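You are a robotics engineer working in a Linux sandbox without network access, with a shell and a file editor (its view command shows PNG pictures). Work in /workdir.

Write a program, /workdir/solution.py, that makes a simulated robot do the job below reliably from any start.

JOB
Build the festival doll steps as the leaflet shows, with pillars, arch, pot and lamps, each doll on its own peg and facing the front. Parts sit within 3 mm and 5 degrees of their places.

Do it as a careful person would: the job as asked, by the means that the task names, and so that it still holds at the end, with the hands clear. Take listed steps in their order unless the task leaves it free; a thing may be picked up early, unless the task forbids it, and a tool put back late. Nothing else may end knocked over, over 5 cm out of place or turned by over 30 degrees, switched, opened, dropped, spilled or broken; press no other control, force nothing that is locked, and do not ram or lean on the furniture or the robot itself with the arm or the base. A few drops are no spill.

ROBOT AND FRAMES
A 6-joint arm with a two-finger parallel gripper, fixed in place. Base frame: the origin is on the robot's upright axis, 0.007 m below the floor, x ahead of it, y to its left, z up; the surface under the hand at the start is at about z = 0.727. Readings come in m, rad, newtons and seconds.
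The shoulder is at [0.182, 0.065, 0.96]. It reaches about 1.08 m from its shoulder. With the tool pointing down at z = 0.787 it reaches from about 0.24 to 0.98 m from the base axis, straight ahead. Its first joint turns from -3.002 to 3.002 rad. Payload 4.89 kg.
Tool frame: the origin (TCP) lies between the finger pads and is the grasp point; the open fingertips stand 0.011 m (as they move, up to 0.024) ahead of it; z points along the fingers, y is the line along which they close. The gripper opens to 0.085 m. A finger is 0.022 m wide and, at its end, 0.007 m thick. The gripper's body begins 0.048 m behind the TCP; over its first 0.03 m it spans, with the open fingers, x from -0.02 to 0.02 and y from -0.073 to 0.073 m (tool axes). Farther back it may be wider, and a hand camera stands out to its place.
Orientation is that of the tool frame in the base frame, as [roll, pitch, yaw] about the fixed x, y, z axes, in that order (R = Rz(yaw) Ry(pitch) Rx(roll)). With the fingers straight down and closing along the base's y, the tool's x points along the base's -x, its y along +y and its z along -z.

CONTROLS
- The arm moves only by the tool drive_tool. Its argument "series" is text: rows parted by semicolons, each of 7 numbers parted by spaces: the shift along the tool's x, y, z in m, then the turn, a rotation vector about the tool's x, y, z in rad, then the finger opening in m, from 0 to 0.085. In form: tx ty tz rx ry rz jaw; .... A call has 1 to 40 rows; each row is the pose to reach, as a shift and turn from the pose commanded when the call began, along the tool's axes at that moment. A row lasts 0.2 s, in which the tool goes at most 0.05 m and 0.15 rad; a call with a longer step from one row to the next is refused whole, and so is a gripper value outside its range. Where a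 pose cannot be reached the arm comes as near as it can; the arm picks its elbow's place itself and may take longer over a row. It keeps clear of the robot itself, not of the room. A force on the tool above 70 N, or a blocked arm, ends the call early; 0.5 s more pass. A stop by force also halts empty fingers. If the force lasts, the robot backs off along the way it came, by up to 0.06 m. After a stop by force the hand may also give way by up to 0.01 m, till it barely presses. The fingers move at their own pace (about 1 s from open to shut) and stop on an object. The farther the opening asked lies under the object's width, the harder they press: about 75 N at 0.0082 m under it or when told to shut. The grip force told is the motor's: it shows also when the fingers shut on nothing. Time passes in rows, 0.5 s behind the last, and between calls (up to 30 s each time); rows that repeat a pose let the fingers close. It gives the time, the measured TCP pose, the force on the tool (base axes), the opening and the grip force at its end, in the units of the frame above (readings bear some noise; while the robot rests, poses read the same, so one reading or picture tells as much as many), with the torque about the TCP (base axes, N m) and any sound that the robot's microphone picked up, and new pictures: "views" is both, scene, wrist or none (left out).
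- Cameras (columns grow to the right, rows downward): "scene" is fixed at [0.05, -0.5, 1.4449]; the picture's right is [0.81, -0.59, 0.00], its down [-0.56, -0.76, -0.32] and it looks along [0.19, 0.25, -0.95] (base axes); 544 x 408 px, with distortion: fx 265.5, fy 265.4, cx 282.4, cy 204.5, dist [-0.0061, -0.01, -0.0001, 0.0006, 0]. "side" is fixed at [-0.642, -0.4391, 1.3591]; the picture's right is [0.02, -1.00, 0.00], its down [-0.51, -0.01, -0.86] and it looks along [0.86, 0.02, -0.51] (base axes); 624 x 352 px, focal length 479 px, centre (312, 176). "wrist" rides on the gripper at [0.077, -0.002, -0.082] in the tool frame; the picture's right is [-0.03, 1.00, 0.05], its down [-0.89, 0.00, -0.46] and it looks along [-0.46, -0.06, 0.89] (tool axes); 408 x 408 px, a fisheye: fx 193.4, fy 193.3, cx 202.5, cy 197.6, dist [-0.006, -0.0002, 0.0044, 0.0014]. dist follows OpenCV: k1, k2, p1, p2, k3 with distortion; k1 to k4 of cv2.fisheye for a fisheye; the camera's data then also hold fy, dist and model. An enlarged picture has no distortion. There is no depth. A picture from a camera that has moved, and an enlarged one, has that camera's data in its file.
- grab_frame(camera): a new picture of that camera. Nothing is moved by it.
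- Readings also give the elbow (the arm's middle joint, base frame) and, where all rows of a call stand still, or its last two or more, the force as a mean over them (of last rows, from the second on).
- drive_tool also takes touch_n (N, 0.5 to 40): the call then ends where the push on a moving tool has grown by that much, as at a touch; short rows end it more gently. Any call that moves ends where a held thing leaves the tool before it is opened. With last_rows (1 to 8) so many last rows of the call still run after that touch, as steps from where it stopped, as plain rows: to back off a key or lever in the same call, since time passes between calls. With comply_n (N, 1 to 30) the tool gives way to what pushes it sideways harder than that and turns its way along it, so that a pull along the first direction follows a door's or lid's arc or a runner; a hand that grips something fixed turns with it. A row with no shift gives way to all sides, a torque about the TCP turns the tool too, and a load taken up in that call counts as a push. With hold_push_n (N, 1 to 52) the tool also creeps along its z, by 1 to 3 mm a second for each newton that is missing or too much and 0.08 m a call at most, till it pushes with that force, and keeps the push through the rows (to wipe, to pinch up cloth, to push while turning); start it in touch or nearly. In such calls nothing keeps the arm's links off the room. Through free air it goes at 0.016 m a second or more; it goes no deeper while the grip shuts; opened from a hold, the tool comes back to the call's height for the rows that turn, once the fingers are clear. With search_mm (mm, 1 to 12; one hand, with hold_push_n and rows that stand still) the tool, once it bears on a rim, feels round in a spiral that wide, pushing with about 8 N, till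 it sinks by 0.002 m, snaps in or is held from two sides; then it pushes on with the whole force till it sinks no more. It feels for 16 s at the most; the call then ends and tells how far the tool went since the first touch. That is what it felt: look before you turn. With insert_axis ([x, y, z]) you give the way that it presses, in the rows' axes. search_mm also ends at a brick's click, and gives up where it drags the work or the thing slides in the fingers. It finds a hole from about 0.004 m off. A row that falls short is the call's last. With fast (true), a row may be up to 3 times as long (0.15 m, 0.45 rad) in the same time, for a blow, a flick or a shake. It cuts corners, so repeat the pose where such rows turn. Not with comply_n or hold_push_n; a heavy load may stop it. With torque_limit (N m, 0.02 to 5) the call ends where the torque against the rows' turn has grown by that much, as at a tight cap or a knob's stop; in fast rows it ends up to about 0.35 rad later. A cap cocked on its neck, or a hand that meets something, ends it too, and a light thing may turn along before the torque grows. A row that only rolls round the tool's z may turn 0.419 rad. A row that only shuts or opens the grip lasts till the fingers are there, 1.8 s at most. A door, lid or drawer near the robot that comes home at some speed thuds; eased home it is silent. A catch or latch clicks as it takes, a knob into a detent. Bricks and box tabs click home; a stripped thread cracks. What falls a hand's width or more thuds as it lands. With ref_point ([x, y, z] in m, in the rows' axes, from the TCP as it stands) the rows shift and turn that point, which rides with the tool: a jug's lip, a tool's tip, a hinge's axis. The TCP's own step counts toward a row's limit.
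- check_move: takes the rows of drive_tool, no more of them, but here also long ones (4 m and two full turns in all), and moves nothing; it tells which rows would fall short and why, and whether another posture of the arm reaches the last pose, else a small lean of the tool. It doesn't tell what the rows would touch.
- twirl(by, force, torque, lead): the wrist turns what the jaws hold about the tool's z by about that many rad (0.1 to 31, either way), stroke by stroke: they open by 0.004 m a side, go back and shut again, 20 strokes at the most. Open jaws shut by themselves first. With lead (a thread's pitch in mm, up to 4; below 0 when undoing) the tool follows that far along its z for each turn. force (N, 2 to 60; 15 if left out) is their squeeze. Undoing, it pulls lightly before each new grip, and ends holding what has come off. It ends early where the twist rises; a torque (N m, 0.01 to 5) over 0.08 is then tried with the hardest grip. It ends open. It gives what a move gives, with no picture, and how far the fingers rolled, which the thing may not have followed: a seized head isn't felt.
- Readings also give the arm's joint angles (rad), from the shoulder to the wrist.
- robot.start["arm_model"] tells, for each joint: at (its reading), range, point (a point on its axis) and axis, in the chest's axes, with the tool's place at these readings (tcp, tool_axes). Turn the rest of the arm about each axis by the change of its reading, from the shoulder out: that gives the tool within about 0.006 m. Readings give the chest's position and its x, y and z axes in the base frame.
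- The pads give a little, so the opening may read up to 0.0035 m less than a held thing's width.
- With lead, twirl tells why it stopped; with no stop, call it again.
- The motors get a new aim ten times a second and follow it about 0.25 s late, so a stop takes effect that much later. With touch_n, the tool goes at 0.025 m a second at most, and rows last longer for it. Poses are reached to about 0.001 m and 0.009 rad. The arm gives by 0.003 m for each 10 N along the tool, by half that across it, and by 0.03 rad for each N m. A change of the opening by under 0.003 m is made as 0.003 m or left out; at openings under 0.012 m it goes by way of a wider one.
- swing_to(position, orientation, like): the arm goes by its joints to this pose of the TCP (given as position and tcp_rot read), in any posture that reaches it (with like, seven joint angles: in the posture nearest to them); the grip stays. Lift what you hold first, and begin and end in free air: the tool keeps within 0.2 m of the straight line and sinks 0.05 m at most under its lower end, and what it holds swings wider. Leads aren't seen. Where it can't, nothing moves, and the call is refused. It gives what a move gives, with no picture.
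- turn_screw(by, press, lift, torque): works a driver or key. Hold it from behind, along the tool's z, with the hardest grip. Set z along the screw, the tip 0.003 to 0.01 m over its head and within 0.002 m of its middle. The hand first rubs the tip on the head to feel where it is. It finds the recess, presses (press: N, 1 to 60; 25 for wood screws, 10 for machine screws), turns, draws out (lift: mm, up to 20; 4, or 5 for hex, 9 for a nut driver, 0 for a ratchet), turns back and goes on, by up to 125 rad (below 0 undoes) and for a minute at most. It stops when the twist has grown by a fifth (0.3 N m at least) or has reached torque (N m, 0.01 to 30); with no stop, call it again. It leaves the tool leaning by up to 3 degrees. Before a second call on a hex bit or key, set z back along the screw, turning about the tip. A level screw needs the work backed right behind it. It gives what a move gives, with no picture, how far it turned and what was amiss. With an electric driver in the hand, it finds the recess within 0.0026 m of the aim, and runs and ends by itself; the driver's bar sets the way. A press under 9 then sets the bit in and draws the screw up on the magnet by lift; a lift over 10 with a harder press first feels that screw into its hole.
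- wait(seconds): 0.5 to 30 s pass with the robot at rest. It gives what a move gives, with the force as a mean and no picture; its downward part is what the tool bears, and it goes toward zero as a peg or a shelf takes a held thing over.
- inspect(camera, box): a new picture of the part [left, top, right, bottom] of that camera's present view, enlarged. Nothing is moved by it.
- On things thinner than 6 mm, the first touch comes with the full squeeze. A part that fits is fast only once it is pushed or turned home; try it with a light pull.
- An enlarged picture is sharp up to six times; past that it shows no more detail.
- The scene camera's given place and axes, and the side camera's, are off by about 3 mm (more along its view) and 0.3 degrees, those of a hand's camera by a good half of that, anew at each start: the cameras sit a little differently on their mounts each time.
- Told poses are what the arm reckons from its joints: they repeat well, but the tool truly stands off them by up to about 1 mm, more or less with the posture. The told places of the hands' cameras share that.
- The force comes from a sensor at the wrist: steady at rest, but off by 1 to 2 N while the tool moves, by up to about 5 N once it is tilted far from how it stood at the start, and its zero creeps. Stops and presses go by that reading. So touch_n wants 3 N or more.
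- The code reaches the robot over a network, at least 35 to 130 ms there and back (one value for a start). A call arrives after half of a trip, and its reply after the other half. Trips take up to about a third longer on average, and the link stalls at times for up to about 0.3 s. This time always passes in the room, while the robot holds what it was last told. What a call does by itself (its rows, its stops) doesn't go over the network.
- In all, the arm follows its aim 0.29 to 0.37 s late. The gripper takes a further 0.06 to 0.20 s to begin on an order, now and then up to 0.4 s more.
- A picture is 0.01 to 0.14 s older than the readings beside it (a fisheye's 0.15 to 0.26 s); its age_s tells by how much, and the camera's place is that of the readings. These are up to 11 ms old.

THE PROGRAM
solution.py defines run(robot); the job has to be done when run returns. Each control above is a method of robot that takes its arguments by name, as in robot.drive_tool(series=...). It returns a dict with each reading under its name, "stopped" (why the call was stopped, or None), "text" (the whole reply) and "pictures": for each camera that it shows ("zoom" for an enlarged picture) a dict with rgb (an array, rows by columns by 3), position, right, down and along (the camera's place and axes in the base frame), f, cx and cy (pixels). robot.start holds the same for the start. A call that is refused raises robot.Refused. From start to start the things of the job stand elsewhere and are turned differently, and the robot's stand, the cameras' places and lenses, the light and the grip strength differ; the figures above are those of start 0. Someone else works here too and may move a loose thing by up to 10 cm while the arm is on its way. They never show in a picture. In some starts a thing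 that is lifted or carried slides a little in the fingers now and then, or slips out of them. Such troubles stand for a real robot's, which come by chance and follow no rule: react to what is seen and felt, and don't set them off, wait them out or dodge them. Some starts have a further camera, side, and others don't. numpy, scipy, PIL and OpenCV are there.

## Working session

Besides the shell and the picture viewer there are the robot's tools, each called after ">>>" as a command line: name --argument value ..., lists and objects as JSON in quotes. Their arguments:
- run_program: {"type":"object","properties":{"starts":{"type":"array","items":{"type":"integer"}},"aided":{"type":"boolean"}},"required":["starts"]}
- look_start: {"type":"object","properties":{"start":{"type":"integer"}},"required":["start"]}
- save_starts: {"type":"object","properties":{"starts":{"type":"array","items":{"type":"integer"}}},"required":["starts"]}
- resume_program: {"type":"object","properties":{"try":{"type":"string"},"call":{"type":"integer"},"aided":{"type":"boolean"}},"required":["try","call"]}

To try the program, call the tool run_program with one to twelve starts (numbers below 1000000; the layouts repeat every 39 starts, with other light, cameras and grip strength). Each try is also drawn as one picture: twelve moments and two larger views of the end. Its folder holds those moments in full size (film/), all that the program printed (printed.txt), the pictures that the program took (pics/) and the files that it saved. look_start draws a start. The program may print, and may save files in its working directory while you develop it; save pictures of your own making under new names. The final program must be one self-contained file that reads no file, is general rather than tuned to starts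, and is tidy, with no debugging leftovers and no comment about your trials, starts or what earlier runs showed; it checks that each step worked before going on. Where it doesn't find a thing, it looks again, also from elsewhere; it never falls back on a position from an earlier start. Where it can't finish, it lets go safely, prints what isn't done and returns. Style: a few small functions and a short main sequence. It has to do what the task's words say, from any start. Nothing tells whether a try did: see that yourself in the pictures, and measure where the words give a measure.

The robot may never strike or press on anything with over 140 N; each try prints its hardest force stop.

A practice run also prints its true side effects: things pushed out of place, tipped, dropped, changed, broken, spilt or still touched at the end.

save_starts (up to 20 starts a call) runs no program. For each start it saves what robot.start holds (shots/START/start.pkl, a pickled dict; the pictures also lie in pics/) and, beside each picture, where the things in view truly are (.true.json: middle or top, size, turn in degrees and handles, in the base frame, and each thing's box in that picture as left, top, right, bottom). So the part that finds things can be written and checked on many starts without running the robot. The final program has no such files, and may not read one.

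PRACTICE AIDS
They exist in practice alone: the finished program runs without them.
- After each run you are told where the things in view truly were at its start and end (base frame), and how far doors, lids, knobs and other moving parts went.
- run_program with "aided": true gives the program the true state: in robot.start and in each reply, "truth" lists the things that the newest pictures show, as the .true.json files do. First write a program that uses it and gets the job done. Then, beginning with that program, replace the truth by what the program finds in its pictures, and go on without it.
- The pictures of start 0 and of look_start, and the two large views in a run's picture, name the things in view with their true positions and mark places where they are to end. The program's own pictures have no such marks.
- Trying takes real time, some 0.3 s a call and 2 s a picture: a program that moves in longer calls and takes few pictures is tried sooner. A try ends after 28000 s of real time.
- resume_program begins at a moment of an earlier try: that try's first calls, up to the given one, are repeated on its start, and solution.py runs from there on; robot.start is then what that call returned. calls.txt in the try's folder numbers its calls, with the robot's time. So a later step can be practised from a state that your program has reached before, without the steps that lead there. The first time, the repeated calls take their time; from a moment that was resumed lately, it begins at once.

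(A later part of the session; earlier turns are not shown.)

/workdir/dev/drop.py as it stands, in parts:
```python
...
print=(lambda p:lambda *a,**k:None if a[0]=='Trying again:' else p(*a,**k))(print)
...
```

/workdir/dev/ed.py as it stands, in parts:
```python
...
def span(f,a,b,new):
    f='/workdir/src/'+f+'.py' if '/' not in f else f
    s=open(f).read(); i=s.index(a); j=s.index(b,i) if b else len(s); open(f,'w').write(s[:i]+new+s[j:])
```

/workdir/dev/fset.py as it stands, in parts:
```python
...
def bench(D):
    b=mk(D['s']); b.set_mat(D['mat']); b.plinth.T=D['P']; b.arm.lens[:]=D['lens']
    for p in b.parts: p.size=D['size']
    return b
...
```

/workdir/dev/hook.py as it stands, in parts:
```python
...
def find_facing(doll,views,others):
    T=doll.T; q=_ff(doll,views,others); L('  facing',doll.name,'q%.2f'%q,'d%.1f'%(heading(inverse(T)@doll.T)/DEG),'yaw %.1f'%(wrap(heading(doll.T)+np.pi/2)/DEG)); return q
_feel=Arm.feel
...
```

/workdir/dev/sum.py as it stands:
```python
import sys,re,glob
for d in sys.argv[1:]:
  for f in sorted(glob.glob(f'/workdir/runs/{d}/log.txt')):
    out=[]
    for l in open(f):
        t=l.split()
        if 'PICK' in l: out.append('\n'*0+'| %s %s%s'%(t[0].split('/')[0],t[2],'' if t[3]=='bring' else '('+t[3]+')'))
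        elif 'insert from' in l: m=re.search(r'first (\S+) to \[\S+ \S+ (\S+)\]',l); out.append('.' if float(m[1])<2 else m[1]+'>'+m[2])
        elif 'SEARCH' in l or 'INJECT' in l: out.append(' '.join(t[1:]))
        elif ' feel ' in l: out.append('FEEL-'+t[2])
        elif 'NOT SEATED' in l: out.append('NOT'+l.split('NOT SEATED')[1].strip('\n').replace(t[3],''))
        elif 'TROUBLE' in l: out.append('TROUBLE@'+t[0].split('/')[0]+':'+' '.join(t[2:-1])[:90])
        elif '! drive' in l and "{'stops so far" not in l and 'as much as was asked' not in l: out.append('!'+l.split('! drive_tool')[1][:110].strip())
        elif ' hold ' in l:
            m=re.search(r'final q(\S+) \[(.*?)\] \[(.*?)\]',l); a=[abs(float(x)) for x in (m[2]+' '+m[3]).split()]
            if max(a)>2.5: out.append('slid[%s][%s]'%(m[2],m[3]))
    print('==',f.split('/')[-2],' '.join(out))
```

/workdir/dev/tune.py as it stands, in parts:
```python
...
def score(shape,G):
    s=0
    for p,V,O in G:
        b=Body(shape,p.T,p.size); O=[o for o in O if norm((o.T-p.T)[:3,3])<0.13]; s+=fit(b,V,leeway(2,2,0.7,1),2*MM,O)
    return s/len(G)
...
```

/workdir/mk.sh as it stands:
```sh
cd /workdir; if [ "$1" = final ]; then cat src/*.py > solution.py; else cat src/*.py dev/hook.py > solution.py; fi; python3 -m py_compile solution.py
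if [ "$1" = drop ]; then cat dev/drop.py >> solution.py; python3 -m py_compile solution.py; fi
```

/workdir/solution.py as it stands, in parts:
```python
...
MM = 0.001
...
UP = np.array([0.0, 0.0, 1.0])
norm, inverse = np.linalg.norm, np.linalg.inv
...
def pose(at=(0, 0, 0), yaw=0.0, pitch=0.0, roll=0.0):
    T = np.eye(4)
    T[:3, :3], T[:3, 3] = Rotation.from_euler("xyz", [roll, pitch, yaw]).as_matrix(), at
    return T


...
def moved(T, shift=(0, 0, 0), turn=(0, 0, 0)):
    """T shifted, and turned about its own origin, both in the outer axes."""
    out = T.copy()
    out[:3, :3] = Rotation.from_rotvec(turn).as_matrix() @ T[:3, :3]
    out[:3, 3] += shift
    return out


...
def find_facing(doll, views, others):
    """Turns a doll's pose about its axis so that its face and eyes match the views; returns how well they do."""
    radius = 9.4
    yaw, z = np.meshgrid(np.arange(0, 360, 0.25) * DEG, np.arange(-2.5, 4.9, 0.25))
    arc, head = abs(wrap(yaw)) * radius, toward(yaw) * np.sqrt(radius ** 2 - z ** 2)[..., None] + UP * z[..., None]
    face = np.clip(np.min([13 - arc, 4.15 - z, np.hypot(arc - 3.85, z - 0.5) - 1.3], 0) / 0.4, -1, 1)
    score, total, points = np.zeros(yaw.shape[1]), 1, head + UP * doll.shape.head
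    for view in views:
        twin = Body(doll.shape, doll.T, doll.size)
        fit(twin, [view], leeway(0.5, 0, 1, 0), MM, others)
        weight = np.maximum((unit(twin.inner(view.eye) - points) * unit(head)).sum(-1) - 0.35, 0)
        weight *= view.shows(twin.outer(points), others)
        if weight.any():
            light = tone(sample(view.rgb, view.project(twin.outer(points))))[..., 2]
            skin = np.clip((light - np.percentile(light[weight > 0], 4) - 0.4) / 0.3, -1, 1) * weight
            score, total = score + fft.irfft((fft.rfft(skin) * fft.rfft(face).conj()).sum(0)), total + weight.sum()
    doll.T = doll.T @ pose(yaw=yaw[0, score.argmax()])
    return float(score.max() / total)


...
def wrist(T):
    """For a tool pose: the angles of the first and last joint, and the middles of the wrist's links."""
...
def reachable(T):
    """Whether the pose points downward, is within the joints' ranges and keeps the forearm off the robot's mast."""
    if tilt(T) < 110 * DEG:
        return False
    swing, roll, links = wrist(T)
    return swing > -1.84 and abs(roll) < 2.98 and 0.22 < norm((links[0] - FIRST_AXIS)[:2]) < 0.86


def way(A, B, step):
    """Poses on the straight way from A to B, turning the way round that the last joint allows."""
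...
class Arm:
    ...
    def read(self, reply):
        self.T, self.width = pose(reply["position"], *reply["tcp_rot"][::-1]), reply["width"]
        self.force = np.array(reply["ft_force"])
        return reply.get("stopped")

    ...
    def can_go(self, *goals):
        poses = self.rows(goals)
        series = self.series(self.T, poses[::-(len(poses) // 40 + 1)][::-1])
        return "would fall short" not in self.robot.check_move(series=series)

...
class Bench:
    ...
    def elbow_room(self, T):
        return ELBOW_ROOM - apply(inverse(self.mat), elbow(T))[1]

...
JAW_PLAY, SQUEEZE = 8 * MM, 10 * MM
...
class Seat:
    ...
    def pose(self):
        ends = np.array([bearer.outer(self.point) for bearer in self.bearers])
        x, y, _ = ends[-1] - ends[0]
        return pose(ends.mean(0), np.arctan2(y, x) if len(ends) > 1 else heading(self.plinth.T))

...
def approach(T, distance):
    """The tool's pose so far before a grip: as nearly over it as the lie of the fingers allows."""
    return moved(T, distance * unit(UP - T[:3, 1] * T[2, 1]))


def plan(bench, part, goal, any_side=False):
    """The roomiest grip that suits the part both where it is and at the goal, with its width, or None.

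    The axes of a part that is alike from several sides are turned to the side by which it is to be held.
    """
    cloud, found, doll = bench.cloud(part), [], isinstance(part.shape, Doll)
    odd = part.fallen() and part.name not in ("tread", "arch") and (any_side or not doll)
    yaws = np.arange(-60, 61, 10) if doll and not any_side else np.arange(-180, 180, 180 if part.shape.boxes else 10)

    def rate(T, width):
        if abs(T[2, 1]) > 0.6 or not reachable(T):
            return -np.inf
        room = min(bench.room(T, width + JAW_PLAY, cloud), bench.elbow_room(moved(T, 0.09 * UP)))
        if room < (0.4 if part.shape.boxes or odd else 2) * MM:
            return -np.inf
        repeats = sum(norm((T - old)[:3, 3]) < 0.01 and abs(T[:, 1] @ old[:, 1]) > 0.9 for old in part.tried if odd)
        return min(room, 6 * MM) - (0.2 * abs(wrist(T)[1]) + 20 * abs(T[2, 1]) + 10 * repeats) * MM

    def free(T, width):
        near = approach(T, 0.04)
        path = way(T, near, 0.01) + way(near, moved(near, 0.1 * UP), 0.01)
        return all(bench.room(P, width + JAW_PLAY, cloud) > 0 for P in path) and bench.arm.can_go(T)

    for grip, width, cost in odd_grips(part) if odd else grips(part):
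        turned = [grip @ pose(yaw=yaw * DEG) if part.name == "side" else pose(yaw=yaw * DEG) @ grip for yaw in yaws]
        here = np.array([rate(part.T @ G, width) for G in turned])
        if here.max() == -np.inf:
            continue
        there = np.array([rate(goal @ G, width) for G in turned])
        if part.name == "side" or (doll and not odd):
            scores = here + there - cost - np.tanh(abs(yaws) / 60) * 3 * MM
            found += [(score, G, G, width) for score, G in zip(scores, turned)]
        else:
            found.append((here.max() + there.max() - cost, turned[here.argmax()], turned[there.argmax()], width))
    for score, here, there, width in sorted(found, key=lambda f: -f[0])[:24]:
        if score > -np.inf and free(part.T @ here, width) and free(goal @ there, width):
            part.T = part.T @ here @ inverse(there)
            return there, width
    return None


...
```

>>> run_program --starts '[210,211,212,213,214,215,216,217,218,219,220,221]'

```text
start 210: the program ran to its end; ended at 1190 s after 769 calls; force stops 0; side effects: none; picture: runs/039_start210/film.png
truly, at the start (base frame, m): doll steps plinth middle [0.46, -0.295, 0.748], turned -144.0 degrees; white stepped side middle [0.594, -0.189, 0.808], turned 50.0 degrees; white stepped side middle [0.625, -0.152, 0.808], turned 50.0 degrees; red tread middle [0.152, -0.374, 0.752], turned 67.0 degrees; red tread middle [0.232, -0.423, 0.752], turned 53.0 degrees; red tread middle [0.296, -0.488, 0.752], turned 65.0 degrees; gold pillar middle [0.483, -0.076, 0.782], turned -163.0 degrees; gold pillar middle [0.478, -0.038, 0.782], turned -39.0 degrees; green arch middle [0.348, -0.541, 0.757], turned 50.0 degrees; white doll middle [0.65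, 0.03, 0.759], turned -161.0 degrees; orange doll middle [0.595, 0.081, 0.762], turned 174.0 degrees; purple doll middle [0.683, -0.012, 0.759], turned -76.0 degrees; blue doll middle [0.542, 0.063, 0.764], turned 113.0 degrees; pink doll middle [0.631, -0.084, 0.763], turned -123.0 degrees; yellow doll middle [0.682, -0.127, 0.764], turned 9.0 degrees; red doll middle [0.506, 0.038, 0.768], turned 14.0 degrees
truly, at the end (base frame, m): doll steps plinth middle [0.46, -0.295, 0.748], turned -144.0 degrees; white stepped side middle [0.545, -0.255, 0.814], turned -144.0 degrees; white stepped side middle [0.396, -0.363, 0.814], turned -144.0 degrees; red tread middle [0.471, -0.308, 0.829], turned -144.0 degrees; red tread middle [0.498, -0.349, 0.868], turned -144.0 degrees; red tread middle [0.442, -0.269, 0.79], turned -144.0 degrees; gold pillar middle [0.574, -0.294, 0.916], turned -168.0 degrees; gold pillar middle [0.424, -0.403, 0.916], turned -83.0 degrees; green arch middle [0.498, -0.349, 0.977], turned -144.0 degrees; white doll middle [0.484, -0.238, 0.815], turned -144.0 degrees; orange doll middle [0.442, -0.27, 0.818], turned -144.0 degrees; purple doll middle [0.399, -0.301, 0.815], turned -144.0 degrees; blue doll middle [0.514, -0.277, 0.859], turned -144.0 degrees; pink doll middle [0.47, -0.308, 0.858], turned -145.0 degrees; yellow doll middle [0.427, -0.339, 0.859], turned -145.0 degrees; red doll middle [0.542, -0.318, 0.902], turned -144.0 degrees
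The doll steps are built.
real 1348 s, cpu 137 s, 185 views

start 211: the program ran to its end; ended at 1521 s after 1016 calls; force stops 0; side effects: none; picture: runs/039_start211/film.png
truly, at the start (base frame, m): doll steps plinth middle [0.429, 0.034, 0.74], turned -87.0 degrees; white stepped side middle [0.476, 0.189, 0.8], turned 87.0 degrees; white stepped side middle [0.478, 0.238, 0.8], turned 87.0 degrees; red tread middle [0.256, -0.233, 0.743], turned 87.0 degrees; red tread middle [0.337, -0.254, 0.743], turned 89.0 degrees; red tread middle [0.427, -0.232, 0.743], turned 95.0 degrees; gold pillar middle [0.327, 0.171, 0.774], turned -99.0 degrees; gold pillar middle [0.286, 0.23, 0.774], turned -115.0 degrees; green arch middle [0.521, -0.226, 0.749], turned 82.0 degrees; orange doll middle [0.303, 0.396, 0.754], turned 32.0 degrees; purple doll middle [0.521, 0.362, 0.751], turned -44.0 degrees; blue doll middle [0.36, 0.361, 0.756], turned -51.0 degrees; pink doll middle [0.278, 0.333, 0.755], turned 57.0 degrees; yellow doll middle [0.433, 0.366, 0.756], turned 117.0 degrees; red doll middle [0.37, 0.308, 0.76], turned -102.0 degrees; silver toy pot middle [0.349, 0.412, 0.757], turned 9.0 degrees
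truly, at the end (base frame, m): doll steps plinth middle [0.429, 0.033, 0.74], turned -87.0 degrees; white stepped side middle [0.442, 0.127, 0.806], turned -87.0 degrees; white stepped side middle [0.45, -0.059, 0.806], turned -87.0 degrees; red tread middle [0.397, 0.033, 0.783], turned 92.0 degrees; red tread middle [0.495, 0.037, 0.861], turned 92.0 degrees; red tread middle [0.446, 0.034, 0.822], turned 92.0 degrees; gold pillar middle [0.499, -0.057, 0.91], turned -132.0 degrees; gold pillar middle [0.491, 0.13, 0.91], turned -129.0 degrees; green arch middle [0.495, 0.037, 0.971], turned 93.0 degrees; white doll middle [0.395, 0.086, 0.808], turned -87.0 degrees; orange doll middle [0.397, 0.032, 0.811], turned -87.0 degrees; purple doll middle [0.399, -0.021, 0.808], turned -86.0 degrees; blue doll middle [0.443, 0.088, 0.852], turned -87.0 degrees; pink doll middle [0.446, 0.033, 0.851], turned -85.0 degrees; yellow doll middle [0.448, -0.021, 0.852], turned -87.0 degrees; red doll middle [0.493, 0.091, 0.895], turned -88.0 degrees
Trying again: the part slipped out of the fingers
Trying again: the part slipped out of the fingers
Trying again: the part slipped out of the fingers
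The doll steps are built.
real 1757 s, cpu 187 s, 227 views

start 212: the program ran to its end; ended at 1322 s after 870 calls; force stops 0; side effects: none; picture: runs/039_start212/film.png
truly, at the start (base frame, m): doll steps plinth middle [0.37, -0.313, 0.734], turned -134.0 degrees; white stepped side middle [0.532, -0.254, 0.792], turned 42.0 degrees; white stepped side middle [0.567, -0.222, 0.792], turned 42.0 degrees; red tread middle [0.042, -0.43, 0.737], turned -149.0 degrees; red tread middle [0.156, -0.438, 0.737], turned 41.0 degrees; red tread middle [0.194, -0.495, 0.737], turned 42.0 degrees; gold pillar middle [0.406, -0.136, 0.767], turned 7.0 degrees; gold pillar middle [0.454, -0.104, 0.767], turned 2.0 degrees; green arch middle [0.179, -0.589, 0.743], turned -161.0 degrees; white doll middle [0.566, -0.001, 0.744], turned -99.0 degrees; orange doll middle [0.519, -0.018, 0.747], turned -140.0 degrees; purple doll middle [0.647, -0.087, 0.744], turned 157.0 degrees; blue doll middle [0.632, -0.22, 0.749], turned -22.0 degrees; yellow doll middle [0.48, -0.025, 0.749], turned 151.0 degrees; red doll middle [0.607, -0.115, 0.753], turned -67.0 degrees; silver toy pot middle [0.68, -0.215, 0.75], turned 116.0 degrees
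truly, at the end (base frame, m): doll steps plinth middle [0.37, -0.313, 0.734], turned -134.0 degrees; white stepped side middle [0.443, -0.26, 0.798], turned -134.0 degrees; white stepped side middle [0.32, -0.389, 0.798], turned -134.0 degrees; red tread middle [0.347, -0.292, 0.775], turned -134.0 degrees; red tread middle [0.382, -0.325, 0.813], turned 47.0 degrees; red tread middle [0.415, -0.357, 0.85], turned 46.0 degrees; gold pillar middle [0.477, -0.292, 0.897], turned -4.0 degrees; gold pillar middle [0.354, -0.422, 0.897], turned -34.0 degrees; green arch middle [0.415, -0.358, 0.955], turned -134.0 degrees; white doll middle [0.382, -0.255, 0.799], turned -133.0 degrees; orange doll middle [0.346, -0.292, 0.802], turned -133.0 degrees; purple doll middle [0.312, -0.33, 0.799], turned -133.0 degrees; blue doll middle [0.417, -0.287, 0.841], turned -132.0 degrees; pink doll middle [0.382, -0.325, 0.84], turned -132.0 degrees; yellow doll middle [0.346, -0.363, 0.841], turned -133.0 degrees; red doll middle [0.451, -0.32, 0.883], turned -133.0 degrees
The doll steps are built.
real 1521 s, cpu 150 s, 203 views

start 213: the program ran to its end; ended at 1270 s after 791 calls; force stops 0; side effects: none; picture: runs/039_start213/film.png
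truly, at the start (base frame, m): doll steps plinth middle [0.376, -0.355, 0.75], turned -135.0 degrees; white stepped side middle [0.516, -0.275, 0.812], turned 43.0 degrees; white stepped side middle [0.552, -0.242, 0.812], turned 43.0 degrees; red tread middle [0.032, -0.437, 0.754], turned 52.0 degrees; red tread middle [0.12, -0.455, 0.754], turned -138.0 degrees; red tread middle [0.176, -0.544, 0.754], turned -124.0 degrees; gold pillar middle [0.419, -0.139, 0.785], turned 102.0 degrees; gold pillar middle [0.399, -0.091, 0.785], turned 73.0 degrees; green arch middle [0.227, -0.601, 0.76], turned 43.0 degrees; white doll middle [0.576, -0.053, 0.762], turned -41.0 degrees; orange doll middle [0.439, -0.048, 0.765], turned 116.0 degrees; purple doll middle [0.523, 0.021, 0.762], turned 120.0 degrees; blue doll middle [0.642, -0.121, 0.767], turned 118.0 degrees; pink doll middle [0.471, -0.015, 0.766], turned 58.0 degrees; yellow doll middle [0.641, -0.181, 0.767], turned -4.0 degrees; red doll middle [0.554, -0.094, 0.771], turned -23.0 degrees
truly, at the end (base frame, m): doll steps plinth middle [0.376, -0.355, 0.75], turned -135.0 degrees; white stepped side middle [0.454, -0.3, 0.817], turned -135.0 degrees; white stepped side middle [0.322, -0.434, 0.817], turned -134.0 degrees; red tread middle [0.352, -0.333, 0.794], turned 45.0 degrees; red tread middle [0.422, -0.402, 0.873], turned -135.0 degrees; red tread middle [0.388, -0.366, 0.833], turned -135.0 degrees; gold pillar middle [0.489, -0.335, 0.921], turned 86.0 degrees; gold pillar middle [0.358, -0.469, 0.921], turned 37.0 degrees; green arch middle [0.423, -0.402, 0.983], turned 45.0 degrees; white doll middle [0.39, -0.295, 0.819], turned -135.0 degrees; orange doll middle [0.352, -0.333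, 0.822], turned -134.0 degrees; purple doll middle [0.314, -0.371, 0.819], turned -134.0 degrees; blue doll middle [0.426, -0.328, 0.864], turned -134.0 degrees; pink doll middle [0.387, -0.366, 0.862], turned -134.0 degrees; yellow doll middle [0.349, -0.405, 0.864], turned -134.0 degrees; red doll middle [0.46, -0.363, 0.907], turned -134.0 degrees
The doll steps are built.
real 1506 s, cpu 137 s, 185 views

start 214: the program ran to its end; ended at 1245 s after 807 calls; force stops 0; side effects: none; picture: runs/039_start214/film.png
truly, at the start (base frame, m): doll steps plinth middle [0.299, -0.315, 0.739], turned -148.0 degrees; white stepped side middle [0.457, -0.202, 0.8], turned 49.0 degrees; white stepped side middle [0.489, -0.165, 0.8], turned 49.0 degrees; red tread middle [0.022, -0.4, 0.743], turned 46.0 degrees; red tread middle [0.086, -0.448, 0.743], turned 46.0 degrees; red tread middle [0.125, -0.518, 0.743], turned 45.0 degrees; gold pillar middle [0.329, -0.118, 0.774], turned -107.0 degrees; gold pillar middle [0.327, -0.056, 0.774], turned -137.0 degrees; green arch middle [0.212, -0.568, 0.749], turned -147.0 degrees; white doll middle [0.58, -0.031, 0.751], turned 69.0 degrees; orange doll middle [0.385, 0.002, 0.754], turned -128.0 degrees; purple doll middle [0.521, 0.032, 0.751], turned -68.0 degrees; blue doll middle [0.48, 0.006, 0.756], turned -147.0 degrees; pink doll middle [0.415, 0.06, 0.755], turned -143.0 degrees; yellow doll middle [0.485, -0.08, 0.756], turned 106.0 degrees; red doll middle [0.441, 0.092, 0.76], turned -31.0 degrees
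truly, at the end (base frame, m): doll steps plinth middle [0.299, -0.315, 0.739], turned -148.0 degrees; white stepped side middle [0.388, -0.279, 0.806], turned -148.0 degrees; white stepped side middle [0.229, -0.379, 0.806], turned -148.0 degrees; red tread middle [0.282, -0.287, 0.783], turned -148.0 degrees; red tread middle [0.308, -0.329, 0.822], turned 32.0 degrees; red tread middle [0.335, -0.37, 0.861], turned 32.0 degrees; gold pillar middle [0.414, -0.321, 0.91], turned -115.0 degrees; gold pillar middle [0.255, -0.42, 0.91], turned -177.0 degrees; green arch middle [0.335, -0.37, 0.972], turned -148.0 degrees; white doll middle [0.328, -0.258, 0.808], turned -150.0 degrees; orange doll middle [0.282, -0.286, 0.811], turned -147.0 degrees; purple doll middle [0.236, -0.315, 0.808], turned -148.0 degrees; blue doll middle [0.353, -0.3, 0.852], turned -148.0 degrees; pink doll middle [0.307, -0.329, 0.851], turned -147.0 degrees; yellow doll middle [0.261, -0.358, 0.852], turned -147.0 degrees; red doll middle [0.381, -0.342, 0.896], turned -148.0 degrees
The doll steps are built.
real 1499 s, cpu 140 s, 185 views

start 215: the program ran to its end; ended at 1289 s after 808 calls; force stops 0; side effects: none; picture: runs/039_start215/film.png
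truly, at the start (base frame, m): doll steps plinth middle [0.323, -0.445, 0.742], turned -147.0 degrees; white stepped side middle [0.488, -0.363, 0.802], turned 40.0 degrees; white stepped side middle [0.525, -0.332, 0.802], turned 40.0 degrees; red tread middle [0.031, -0.471, 0.746], turned 41.0 degrees; red tread middle [0.083, -0.539, 0.746], turned 40.0 degrees; red tread middle [0.112, -0.608, 0.746], turned -148.0 degrees; gold pillar middle [0.387, -0.226, 0.777], turned 66.0 degrees; gold pillar middle [0.415, -0.2, 0.777], turned 91.0 degrees; green arch middle [0.184, -0.674, 0.752], turned -175.0 degrees; white doll middle [0.563, -0.125, 0.754], turned 7.0 degrees; orange doll middle [0.531, -0.081, 0.756], turned -108.0 degrees; purple doll middle [0.467, -0.104, 0.754], turned 40.0 degrees; blue doll middle [0.573, -0.241, 0.759], turned -163.0 degrees; pink doll middle [0.631, -0.312, 0.757], turned -62.0 degrees; yellow doll middle [0.519, -0.191, 0.759], turned 159.0 degrees; red doll middle [0.611, -0.228, 0.763], turned 136.0 degrees
truly, at the end (base frame, m): doll steps plinth middle [0.323, -0.445, 0.742], turned -147.0 degrees; white stepped side middle [0.255, -0.508, 0.808], turned -147.0 degrees; white stepped side middle [0.409, -0.409, 0.808], turned -147.0 degrees; red tread middle [0.306, -0.418, 0.785], turned 33.0 degrees; red tread middle [0.357, -0.5, 0.862], turned 33.0 degrees; red tread middle [0.331, -0.458, 0.823], turned -147.0 degrees; gold pillar middle [0.435, -0.449, 0.91], turned 89.0 degrees; gold pillar middle [0.281, -0.549, 0.91], turned 63.0 degrees; green arch middle [0.357, -0.499, 0.97], turned -147.0 degrees; white doll middle [0.351, -0.388, 0.809], turned -148.0 degrees; orange doll middle [0.307, -0.417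, 0.812], turned -147.0 degrees; purple doll middle [0.262, -0.446, 0.809], turned -147.0 degrees; blue doll middle [0.376, -0.429, 0.853], turned -148.0 degrees; pink doll middle [0.331, -0.459, 0.852], turned -148.0 degrees; yellow doll middle [0.287, -0.487, 0.853], turned -147.0 degrees; red doll middle [0.401, -0.471, 0.895], turned -148.0 degrees
Trying again: the fingers met something on the way to the pot
Trying again: the pot is not where it was
The doll steps are built.
real 1499 s, cpu 144 s, 192 views

start 216: the program ran to its end; ended at 1174 s after 742 calls; force stops 0; side effects: none; picture: runs/039_start216/film.png
truly, at the start (base frame, m): doll steps plinth middle [0.432, -0.376, 0.741], turned -139.0 degrees; white stepped side middle [0.553, -0.298, 0.799], turned 47.0 degrees; white stepped side middle [0.586, -0.264, 0.799], turned 47.0 degrees; red tread middle [0.096, -0.48, 0.745], turned -115.0 degrees; red tread middle [0.199, -0.511, 0.745], turned 39.0 degrees; red tread middle [0.225, -0.588, 0.745], turned 34.0 degrees; gold pillar middle [0.45, -0.187, 0.774], turned -42.0 degrees; gold pillar middle [0.438, -0.123, 0.774], turned 47.0 degrees; green arch middle [0.271, -0.663, 0.751], turned -123.0 degrees; white doll middle [0.587, -0.212, 0.752], turned 20.0 degrees; orange doll middle [0.557, -0.033, 0.755], turned 18.0 degrees; purple doll middle [0.51, -0.047, 0.752], turned 19.0 degrees; blue doll middle [0.522, -0.166, 0.757], turned -26.0 degrees; pink doll middle [0.486, -0.079, 0.756], turned -96.0 degrees; yellow doll middle [0.578, -0.101, 0.757], turned -54.0 degrees; red doll middle [0.638, -0.186, 0.761], turned -65.0 degrees
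truly, at the end (base frame, m): doll steps plinth middle [0.432, -0.376, 0.741], turned -139.0 degrees; white stepped side middle [0.375, -0.447, 0.805], turned -139.0 degrees; white stepped side middle [0.511, -0.331, 0.805], turned -139.0 degrees; red tread middle [0.474, -0.424, 0.857], turned -140.0 degrees; red tread middle [0.442, -0.389, 0.82], turned 40.0 degrees; red tread middle [0.413, -0.353, 0.782], turned 40.0 degrees; gold pillar middle [0.541, -0.367, 0.904], turned -80.0 degrees; gold pillar middle [0.406, -0.483, 0.904], turned 19.0 degrees; green arch middle [0.474, -0.425, 0.962], turned -139.0 degrees; white doll middle [0.452, -0.32, 0.806], turned -139.0 degrees; orange doll middle [0.413, -0.354, 0.809], turned -140.0 degrees; purple doll middle [0.374, -0.387, 0.806], turned -141.0 degrees; blue doll middle [0.481, -0.356, 0.849], turned -139.0 degrees; pink doll middle [0.442, -0.389, 0.848], turned -139.0 degrees; yellow doll middle [0.403, -0.422, 0.849], turned -138.0 degrees; red doll middle [0.513, -0.39, 0.89], turned -139.0 degrees
The doll steps are built.
real 1420 s, cpu 133 s, 177 views

start 217: the program ran to its end; ended at 1224 s after 774 calls; force stops 0; side effects: none; picture: runs/039_start217/film.png
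truly, at the start (base frame, m): doll steps plinth middle [0.36, -0.339, 0.741], turned -137.0 degrees; white stepped side middle [0.525, -0.278, 0.799], turned 39.0 degrees; white stepped side middle [0.562, -0.248, 0.799], turned 39.0 degrees; red tread middle [0.064, -0.389, 0.744], turned 45.0 degrees; red tread middle [0.114, -0.453, 0.744], turned 35.0 degrees; red tread middle [0.162, -0.51, 0.744], turned 32.0 degrees; gold pillar middle [0.403, -0.155, 0.774], turned -138.0 degrees; gold pillar middle [0.457, -0.115, 0.774], turned 96.0 degrees; green arch middle [0.246, -0.552, 0.75], turned 21.0 degrees; white doll middle [0.618, -0.049, 0.752], turned 151.0 degrees; orange doll middle [0.59, -0.205, 0.754], turned -79.0 degrees; purple doll middle [0.511, -0.023, 0.752], turned 180.0 degrees; blue doll middle [0.518, -0.127, 0.756], turned -40.0 degrees; pink doll middle [0.626, -0.271, 0.755], turned -60.0 degrees; yellow doll middle [0.578, -0.109, 0.756], turned 11.0 degrees; red doll middle [0.565, 0.014, 0.76], turned 21.0 degrees
truly, at the end (base frame, m): doll steps plinth middle [0.36, -0.339, 0.741], turned -137.0 degrees; white stepped side middle [0.306, -0.412, 0.805], turned -137.0 degrees; white stepped side middle [0.437, -0.289, 0.805], turned -137.0 degrees; red tread middle [0.339, -0.316, 0.782], turned 43.0 degrees; red tread middle [0.403, -0.385, 0.858], turned 43.0 degrees; red tread middle [0.371, -0.35, 0.82], turned 43.0 degrees; gold pillar middle [0.47, -0.324, 0.904], turned -145.0 degrees; gold pillar middle [0.338, -0.447, 0.904], turned 50.0 degrees; green arch middle [0.404, -0.385, 0.963], turned 43.0 degrees; white doll middle [0.377, -0.281, 0.806], turned -137.0 degrees; orange doll middle [0.34, -0.316, 0.809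], turned -137.0 degrees; purple doll middle [0.301, -0.352, 0.806], turned -137.0 degrees; blue doll middle [0.409, -0.314, 0.849], turned -136.0 degrees; pink doll middle [0.371, -0.35, 0.848], turned -136.0 degrees; yellow doll middle [0.333, -0.385, 0.849], turned -137.0 degrees; red doll middle [0.441, -0.349, 0.89], turned -137.0 degrees
The doll steps are built.
real 1422 s, cpu 136 s, 185 views

start 218: the program ran to its end; ended at 1285 s after 798 calls; force stops 0; side effects: none; picture: runs/039_start218/film.png
truly, at the start (base frame, m): doll steps plinth middle [0.446, -0.344, 0.749], turned -134.0 degrees; white stepped side middle [0.587, -0.269, 0.809], turned 45.0 degrees; white stepped side middle [0.621, -0.235, 0.809], turned 45.0 degrees; red tread middle [0.097, -0.461, 0.753], turned 29.0 degrees; red tread middle [0.193, -0.484, 0.753], turned 38.0 degrees; red tread middle [0.258, -0.516, 0.753], turned 42.0 degrees; gold pillar middle [0.459, -0.15, 0.783], turned 79.0 degrees; gold pillar middle [0.475, -0.121, 0.783], turned -178.0 degrees; green arch middle [0.277, -0.662, 0.759], turned -106.0 degrees; white doll middle [0.71, -0.113, 0.76], turned 89.0 degrees; orange doll middle [0.596, 0.026, 0.763], turned -8.0 degrees; purple doll middle [0.736, -0.187, 0.76], turned 177.0 degrees; blue doll middle [0.527, -0.024, 0.765], turned -79.0 degrees; pink doll middle [0.627, -0.172, 0.764], turned 23.0 degrees; yellow doll middle [0.616, -0.064, 0.765], turned -152.0 degrees; red doll middle [0.703, -0.256, 0.769], turned -75.0 degrees
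truly, at the end (base frame, m): doll steps plinth middle [0.446, -0.344, 0.749], turned -134.0 degrees; white stepped side middle [0.395, -0.422, 0.815], turned -134.0 degrees; white stepped side middle [0.522, -0.291, 0.815], turned -134.0 degrees; red tread middle [0.459, -0.356, 0.83], turned 46.0 degrees; red tread middle [0.424, -0.323, 0.792], turned 46.0 degrees; red tread middle [0.493, -0.39, 0.868], turned 46.0 degrees; gold pillar middle [0.556, -0.325, 0.916], turned 121.0 degrees; gold pillar middle [0.429, -0.456, 0.916], turned 154.0 degrees; green arch middle [0.493, -0.389, 0.976], turned -134.0 degrees; white doll middle [0.461, -0.285, 0.816], turned -135.0 degrees; orange doll middle [0.424, -0.323, 0.819], turned -135.0 degrees; purple doll middle [0.388, -0.361, 0.816], turned -135.0 degrees; blue doll middle [0.495, -0.318, 0.86], turned -134.0 degrees; pink doll middle [0.458, -0.356, 0.858], turned -134.0 degrees; yellow doll middle [0.422, -0.394, 0.86], turned -135.0 degrees; red doll middle [0.529, -0.351, 0.902], turned -134.0 degrees
Trying again: the part slipped out of the fingers
The doll steps are built.
real 1491 s, cpu 150 s, 193 views

start 219: the program ran to its end; ended at 1369 s after 922 calls; force stops 0; side effects: none; picture: runs/039_start219/film.png
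truly, at the start (base frame, m): doll steps plinth middle [0.326, -0.295, 0.733], turned -141.0 degrees; white stepped side middle [0.472, -0.211, 0.794], turned 52.0 degrees; white stepped side middle [0.502, -0.172, 0.794], turned 52.0 degrees; red tread middle [0.038, -0.439, 0.737], turned 54.0 degrees; red tread middle [0.097, -0.464, 0.737], turned 53.0 degrees; red tread middle [0.162, -0.511, 0.737], turned 52.0 degrees; gold pillar middle [0.356, -0.114, 0.768], turned 164.0 degrees; gold pillar middle [0.361, -0.051, 0.768], turned 163.0 degrees; green arch middle [0.237, -0.576, 0.743], turned 52.0 degrees; orange doll middle [0.408, 0.021, 0.747], turned 46.0 degrees; purple doll middle [0.534, -0.004, 0.744], turned -141.0 degrees; blue doll middle [0.588, -0.189, 0.75], turned 16.0 degrees; pink doll middle [0.432, 0.091, 0.748], turned -140.0 degrees; yellow doll middle [0.536, -0.046, 0.75], turned 32.0 degrees; red doll middle [0.445, -0.093, 0.754], turned 59.0 degrees; silver toy pot middle [0.594, -0.039, 0.75], turned 79.0 degrees
truly, at the end (base frame, m): doll steps plinth middle [0.326, -0.295, 0.733], turned -141.0 degrees; white stepped side middle [0.41, -0.25, 0.8], turned -141.0 degrees; white stepped side middle [0.264, -0.367, 0.8], turned -141.0 degrees; red tread middle [0.368, -0.347, 0.855], turned 39.0 degrees; red tread middle [0.337, -0.308, 0.816], turned 39.0 degrees; red tread middle [0.307, -0.271, 0.776], turned 39.0 degrees; gold pillar middle [0.441, -0.288, 0.903], turned 155.0 degrees; gold pillar middle [0.295, -0.405, 0.903], turned 120.0 degrees; green arch middle [0.368, -0.347, 0.965], turned 39.0 degrees; white doll middle [0.349, -0.236, 0.801], turned -141.0 degrees; orange doll middle [0.307, -0.271, 0.804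], turned -142.0 degrees; purple doll middle [0.265, -0.304, 0.801], turned -141.0 degrees; blue doll middle [0.379, -0.274, 0.846], turned -141.0 degrees; pink doll middle [0.336, -0.307, 0.845], turned -141.0 degrees; yellow doll middle [0.294, -0.341, 0.846], turned -141.0 degrees; red doll middle [0.41, -0.314, 0.889], turned -141.0 degrees
Trying again: the part slipped out of the fingers
The doll steps are built.
real 1611 s, cpu 159 s, 213 views

start 220: the program ran to its end; ended at 1170 s after 741 calls; force stops 0; side effects: none; picture: runs/039_start220/film.png
truly, at the start (base frame, m): doll steps plinth middle [0.345, -0.35, 0.735], turned -144.0 degrees; white stepped side middle [0.48, -0.28, 0.793], turned 45.0 degrees; white stepped side middle [0.514, -0.246, 0.793], turned 45.0 degrees; red tread middle [0.04, -0.449, 0.738], turned 44.0 degrees; red tread middle [0.087, -0.502, 0.738], turned -139.0 degrees; red tread middle [0.196, -0.554, 0.735], turned -150.0 degrees; gold pillar middle [0.348, -0.155, 0.768], turned 108.0 degrees; gold pillar middle [0.365, -0.108, 0.768], turned 167.0 degrees; green arch middle [0.226, -0.603, 0.744], turned 31.0 degrees; white doll middle [0.503, -0.014, 0.746], turned 10.0 degrees; orange doll middle [0.523, -0.176, 0.748], turned -122.0 degrees; purple doll middle [0.549, -0.068, 0.746], turned -40.0 degrees; blue doll middle [0.463, -0.136, 0.751], turned -151.0 degrees; pink doll middle [0.515, -0.126, 0.749], turned 58.0 degrees; yellow doll middle [0.587, -0.239, 0.751], turned 154.0 degrees; red doll middle [0.41, -0.053, 0.754], turned 92.0 degrees
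truly, at the end (base frame, m): doll steps plinth middle [0.345, -0.35, 0.735], turned -144.0 degrees; white stepped side middle [0.282, -0.416, 0.799], turned -144.0 degrees; white stepped side middle [0.428, -0.311, 0.799], turned -144.0 degrees; red tread middle [0.355, -0.363, 0.814], turned 36.0 degrees; red tread middle [0.328, -0.325, 0.776], turned -144.0 degrees; red tread middle [0.383, -0.402, 0.852], turned -144.0 degrees; gold pillar middle [0.31, -0.454, 0.898], turned 90.0 degrees; gold pillar middle [0.456, -0.349, 0.898], turned 158.0 degrees; green arch middle [0.383, -0.402, 0.957], turned 35.0 degrees; white doll middle [0.37, -0.295, 0.8], turned -146.0 degrees; orange doll middle [0.328, -0.324, 0.803], turned -144.0 degrees; purple doll middle [0.286, -0.355, 0.8], turned -144.0 degrees; blue doll middle [0.397, -0.333, 0.843], turned -144.0 degrees; pink doll middle [0.355, -0.363, 0.842], turned -145.0 degrees; yellow doll middle [0.313, -0.393, 0.843], turned -144.0 degrees; red doll middle [0.426, -0.371, 0.884], turned -144.0 degrees
The doll steps are built.
real 1389 s, cpu 135 s, 177 views

start 221: the program ran to its end; ended at 1181 s after 742 calls; force stops 0; side effects: none; picture: runs/039_start221/film.png
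truly, at the start (base frame, m): doll steps plinth middle [0.426, -0.395, 0.735], turned -144.0 degrees; white stepped side middle [0.591, -0.302, 0.795], turned 40.0 degrees; white stepped side middle [0.628, -0.271, 0.795], turned 40.0 degrees; red tread middle [0.136, -0.414, 0.739], turned 57.0 degrees; red tread middle [0.19, -0.48, 0.739], turned 45.0 degrees; red tread middle [0.238, -0.553, 0.739], turned 51.0 degrees; gold pillar middle [0.499, -0.164, 0.769], turned 156.0 degrees; gold pillar middle [0.497, -0.106, 0.769], turned -175.0 degrees; green arch middle [0.291, -0.624, 0.745], turned 55.0 degrees; white doll middle [0.62, -0.025, 0.746], turned -171.0 degrees; orange doll middle [0.756, -0.217, 0.749], turned -164.0 degrees; purple doll middle [0.646, -0.136, 0.746], turned -44.0 degrees; blue doll middle [0.677, -0.198, 0.751], turned 76.0 degrees; pink doll middle [0.591, -0.118, 0.75], turned 10.0 degrees; yellow doll middle [0.58, -0.034, 0.751], turned 154.0 degrees; red doll middle [0.636, -0.221, 0.755], turned 130.0 degrees
truly, at the end (base frame, m): doll steps plinth middle [0.426, -0.395, 0.735], turned -144.0 degrees; white stepped side middle [0.361, -0.464, 0.801], turned -144.0 degrees; white stepped side middle [0.511, -0.354, 0.801], turned -144.0 degrees; red tread middle [0.406, -0.369, 0.778], turned 36.0 degrees; red tread middle [0.465, -0.448, 0.856], turned 36.0 degrees; red tread middle [0.435, -0.408, 0.817], turned 36.0 degrees; gold pillar middle [0.539, -0.394, 0.904], turned 140.0 degrees; gold pillar middle [0.39, -0.503, 0.904], turned 139.0 degrees; green arch middle [0.464, -0.449, 0.965], turned 36.0 degrees; white doll middle [0.449, -0.337, 0.803], turned -144.0 degrees; orange doll middle [0.406, -0.369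, 0.806], turned -144.0 degrees; purple doll middle [0.363, -0.401, 0.803], turned -144.0 degrees; blue doll middle [0.478, -0.376, 0.847], turned -144.0 degrees; pink doll middle [0.435, -0.408, 0.846], turned -144.0 degrees; yellow doll middle [0.392, -0.439, 0.847], turned -144.0 degrees; red doll middle [0.508, -0.417, 0.89], turned -143.0 degrees
The doll steps are built.
real 1365 s, cpu 135 s, 177 views
```

```bash
cd /workdir; rm -rf src_039; cp -r src src_039; python3 dev/sum.py '039*' | sed -E "s/\| [0-9]+ [a-z]+ \. //g; s/\| [0-9]+ [a-z]+ \.$//; s/!\{'stopped[^T]*//g; s/\(turn_aside\) FEEL-set_down/(ta)/g; s/the part slipped out of the fingers/slip/g" | cut -c1-800; grep -B2 -A6 "feel pick" runs/039_start215/log.txt | cut -c1-150 | head -12
```

```text
== 039_start210 | 158 tread 2.2>2.1 | 488 yellow(ta) 
== 039_start211 | 98 side slid[-1.0 0.1 5.2][-0.1 0.2 -0.0] . | 199 tread slid[0.6 1.1 4.4][-0.4 0.0 0.2] . | 390 arch TROUBLE@399:slip SEARCH [94] arch[0.519 -0.226 0.749] tilt 0 m1.71 NOT  [1.9 0.2 0.7] tilt 1.0 turn -13.9 | 629 purple slid[4.8 0.3 7.3][-0.1 7.3 -0.0] . | 660 orange TROUBLE@669:slip SEARCH [156] orange[0.332 0.280 0.755] tilt 1 m2.69 | 738 lamp TROUBLE@748:slip SEARCH [174] lamp[0.268 0.296 0.750] tilt 0 m3.00 | 892 lamp(ta) 
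== 039_start212 | 435 pink(turn_aside) slid[0.1 0.1 4.3][0.4 0.2 -0.0] FEEL-set_down | 506 blue(ta) | 531 blue slid[-0.2 -1.4 3.3][1.0 0.5 -0.3] . NOT  [-1.1 0.7 -0.4] tilt 0.2 turn -3.9 | 617 white 5.8>-0.1 NOT  [1.2 -0.2 0.1] tilt 1.0 turn 10.7 
== 039_start213 | 499 yellow(ta) 
== 039_start214 | 97 side slid[3.7 -3.1 3.5][1.4 2.1 -0.4] 10.3>0.0 | 681 lamp(ta) 
== 039_start215 | 95 side 9.7>2.1 | 224 pot FEEL-pick TROUBLE@229:the fingers met something on the way to the pot TROUBLE@245:the pot is not where it was SEARCH [63] pot[0.578 -0.303 0.759] tilt 2 m3.17 
== 039_start216 | 95 side slid[0.3 -0.6 7.0][0.1 0.5 -0.1] 10.3>-0.8 | 483 yellow slid[-0.2 -0.2 3.2][-0.4 0.8 0.1] . 
== 039_start217 | 428 pink(ta) 
== 039_start218 | 161 tread FEEL-pick . NOT  [-0.3 0.1 -0.5] tilt 0.1 turn 3.3 | 654 lamp TROUBLE@661:slip SEARCH [155] lamp[0.673 -0.149 0.760] tilt 1 m2.65 
== 039_start219 | 465 blue(ta) | 708 lamp(ta) | 730 lamp TROUBLE@739:slip SEARCH [167] lamp[0.401 -0.026 0.744] tilt 2 m2.87 | 798 lamp(ta) 
== 039_start220 | 95 side 10.2>-0.2 
== 039_start221 | 97 side slid[-0.2 -0.7 7.0][-0.1 -0.1 -0.0] 10.0>1.4 | 263 red slid[0.1 -0.7 4.0][-0.2 0.3 0.0] . 
224/386 PICK pot bring yaw -20 lean -0 [0 0 37] room 8.5
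227/392   fit pick pot [58] q0.88 [0.1 -0.2 -0.0][0.0 -0.0 0.0]
229/399   feel pick -89.1 went [-0.1 -0.6 -72.6] F [-1.3 1.0 -1.0]
229/399 TROUBLE the fingers met something on the way to the pot pick<pick<bring<put<put_row
242/420   fit follow_plinth plinth [59, 60, 61] q0.85 [0.0 -0.6 0.0][0.0 0.0 0.1]
242/420 SEATED side [-0.1 0.4 -0.6] tilt 0.1 turn 0.2
242/420 SEATED side [0.3 -0.4 -0.2] tilt 0.2 turn 0.1
242/420 SEATED tread [-0.2 -0.5 -0.8] tilt 0.1 turn 0.1
242/420 SEATED tread [-0.4 -0.9 0.1] tilt 0.3 turn -0.0
```

```bash
cd /workdir && sh mk.sh final && python3 - <<'EOF'
import ast,re,collections
s=open('solution.py').read(); t=ast.parse(s)
words=collections.Counter(re.findall(r'[A-Za-z_]\w*',s))
names=set()
for n in ast.walk(t):
    if isinstance(n,(ast.FunctionDef,ast.ClassDef)): names.add(n.name)
    elif isinstance(n,ast.Name) and isinstance(n.ctx,ast.Store): names.add(n.id)
    elif isinstance(n,ast.Attribute) and isinstance(n.ctx,ast.Store): names.add(n.attr)
    elif isinstance(n,ast.alias): names.add(n.asname or n.name)
print('once:',[n for n in names if words[n]<2])
for f in ast.walk(t):
    if isinstance(f,ast.FunctionDef):
        st={n.id for n in ast.walk(f) if isinstance(n,ast.Name) and isinstance(n.ctx,ast.Store)}|{a.arg for a in f.args.args}
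        ld={n.id for n in ast.walk(f) if isinstance(n,ast.Name) and isinstance(n.ctx,ast.Load)}
        if st-ld-{'_','self'}: print(f.name,st-ld)
        if f.end_lineno-f.lineno>28: print('long',f.name,f.end_lineno-f.lineno)
print(len(s.splitlines()),max(map(len,s.splitlines())))
EOF
grep -n -E "#|open\(|truth|pickle|print" solution.py | cut -c1-150; grep -n "find_facing" solution.py
```

```text
once: []
long make_kit 32
long fit 36
long hunt 31
long plan 38
1477 120
28:# ---------------------------------------------------------------- poses
72:# ---------------------------------------------------------------- shapes
246:# ---------------------------------------------------------------- the kit and the hand (x is a part's front)
329:# ---------------------------------------------------------------- fitting models to pictures
477:# ---------------------------------------------------------------- finding things
687:# ---------------------------------------------------------------- the arm
838:# ---------------------------------------------------------------- what stands where
840:ELBOW_ROOM = 0.58  # how far from the mat's middle the elbow may stand out into the unseen room behind the robot
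1126:# ---------------------------------------------------------------- taking and setting parts
1129:GRIPS = {  # where the fingertips go (x, z), their turn, the part's width there, and a cost that counts like room
1138:SLIDES = [  # how a held part may have moved: its rise and tip, the spread about them, and how doubtful that is
1336:                print("While putting a part back:", trouble)
1414:            print("Trying again:", trouble)
1473:        print("The doll steps are built.")
1475:        print(f"Not finished: {trouble}. Not in place:", ", ".join(p.name for p in bench.parts[1:] if not p.seat))
667:def find_facing(doll, views, others):
1121:                find_facing(part, views, others)
```

```bash
cd /workdir && cat > dev/e75.py <<'EOF'
from dev.ed import *
sub('e_find','match the views; returns how well they do."""','match the views."""')
sub('e_find','score, total, points = np.zeros(yaw.shape[1]), 1, head','score, points = np.zeros(yaw.shape[1]), head')
sub('e_find','score, total = score + fft.irfft((fft.rfft(skin) * fft.rfft(face).conj()).sum(0)), total + weight.sum()','score += fft.irfft((fft.rfft(skin) * fft.rfft(face).conj()).sum(0))')
sub('e_find','    return float(score.max() / total)\n','')
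sub('/workdir/dev/hook.py',"doll.name,'q%.2f'%q,'d%.1f'","doll.name,'d%.1f'")
span('h_build','''
    def rate(T, width):''','    for grip, width, cost in odd_grips','')
sub('h_build','def plan(bench, part, goal','''def merit(bench, part, T, width, cloud, odd):
    """How good a tool pose is for taking or leaving the part; odd grips that were tried before count less."""
    if abs(T[2, 1]) > 0.6 or not reachable(T):
        return -np.inf
    room = min(bench.room(T, width + JAW_PLAY, cloud), bench.elbow_room(moved(T, 0.09 * UP)))
    if room < (0.4 if part.shape.boxes or odd else 2) * MM:
        return -np.inf
    repeats = sum(norm((T - old)[:3, 3]) < 0.01 and abs(T[:, 1] @ old[:, 1]) > 0.9 for old in part.tried if odd)
    return min(room, 6 * MM) - (0.2 * abs(wrist(T)[1]) + 20 * abs(T[2, 1]) + 10 * repeats) * MM


def accessible(bench, T, width, cloud):
    """Whether the open hand can come down to a pose."""
    near = approach(T, 0.04)
    path = way(T, near, 0.01) + way(near, moved(near, 0.1 * UP), 0.01)
    return all(bench.room(P, width + JAW_PLAY, cloud) > 0 for P in path) and bench.arm.can_go(T)


def plan(bench, part, goal''')
sub('h_build','rate(part.T @ G, width)','merit(bench, part, part.T @ G, width, cloud, odd)')
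sub('h_build','rate(goal @ G, width)','merit(bench, part, goal @ G, width, cloud, odd)')
sub('h_build','free(part.T @ here, width) and free(goal @ there, width):','all(accessible(bench, T, width, cloud) for T in (part.T @ here, goal @ there)):')
EOF
python3 -m dev.e75; sh mk.sh final; sed -n '/^def plan/,/^def pick/p' solution.py; awk 'length>120' solution.py; md5sum solution.py
```

```text
def plan(bench, part, goal, any_side=False):
    """The roomiest grip that suits the part both where it is and at the goal, with its width, or None.

    The axes of a part that is alike from several sides are turned to the side by which it is to be held.
    """
    cloud, found, doll = bench.cloud(part), [], isinstance(part.shape, Doll)
    odd = part.fallen() and part.name not in ("tread", "arch") and (any_side or not doll)
    yaws = np.arange(-60, 61, 10) if doll and not any_side else np.arange(-180, 180, 180 if part.shape.boxes else 10)
    for grip, width, cost in odd_grips(part) if odd else grips(part):
        turned = [grip @ pose(yaw=yaw * DEG) if part.name == "side" else pose(yaw=yaw * DEG) @ grip for yaw in yaws]
        here = np.array([merit(bench, part, part.T @ G, width, cloud, odd) for G in turned])
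        if here.max() == -np.inf:
            continue
        there = np.array([merit(bench, part, goal @ G, width, cloud, odd) for G in turned])
        if part.name == "side" or (doll and not odd):
            scores = here + there - cost - np.tanh(abs(yaws) / 60) * 3 * MM
            found += [(score, G, G, width) for score, G in zip(scores, turned)]
        else:
            found.append((here.max() + there.max() - cost, turned[here.argmax()], turned[there.argmax()], width))
    for score, here, there, width in sorted(found, key=lambda f: -f[0])[:24]:
        if score > -np.inf and all(accessible(bench, T, width, cloud) for T in (part.T @ here, goal @ there)):
            part.T = part.T @ here @ inverse(there)
            return there, width
    return None


def pick(bench, part, grip, width):
1840c100a91e2070b99957ed3aa00f69  solution.py
```

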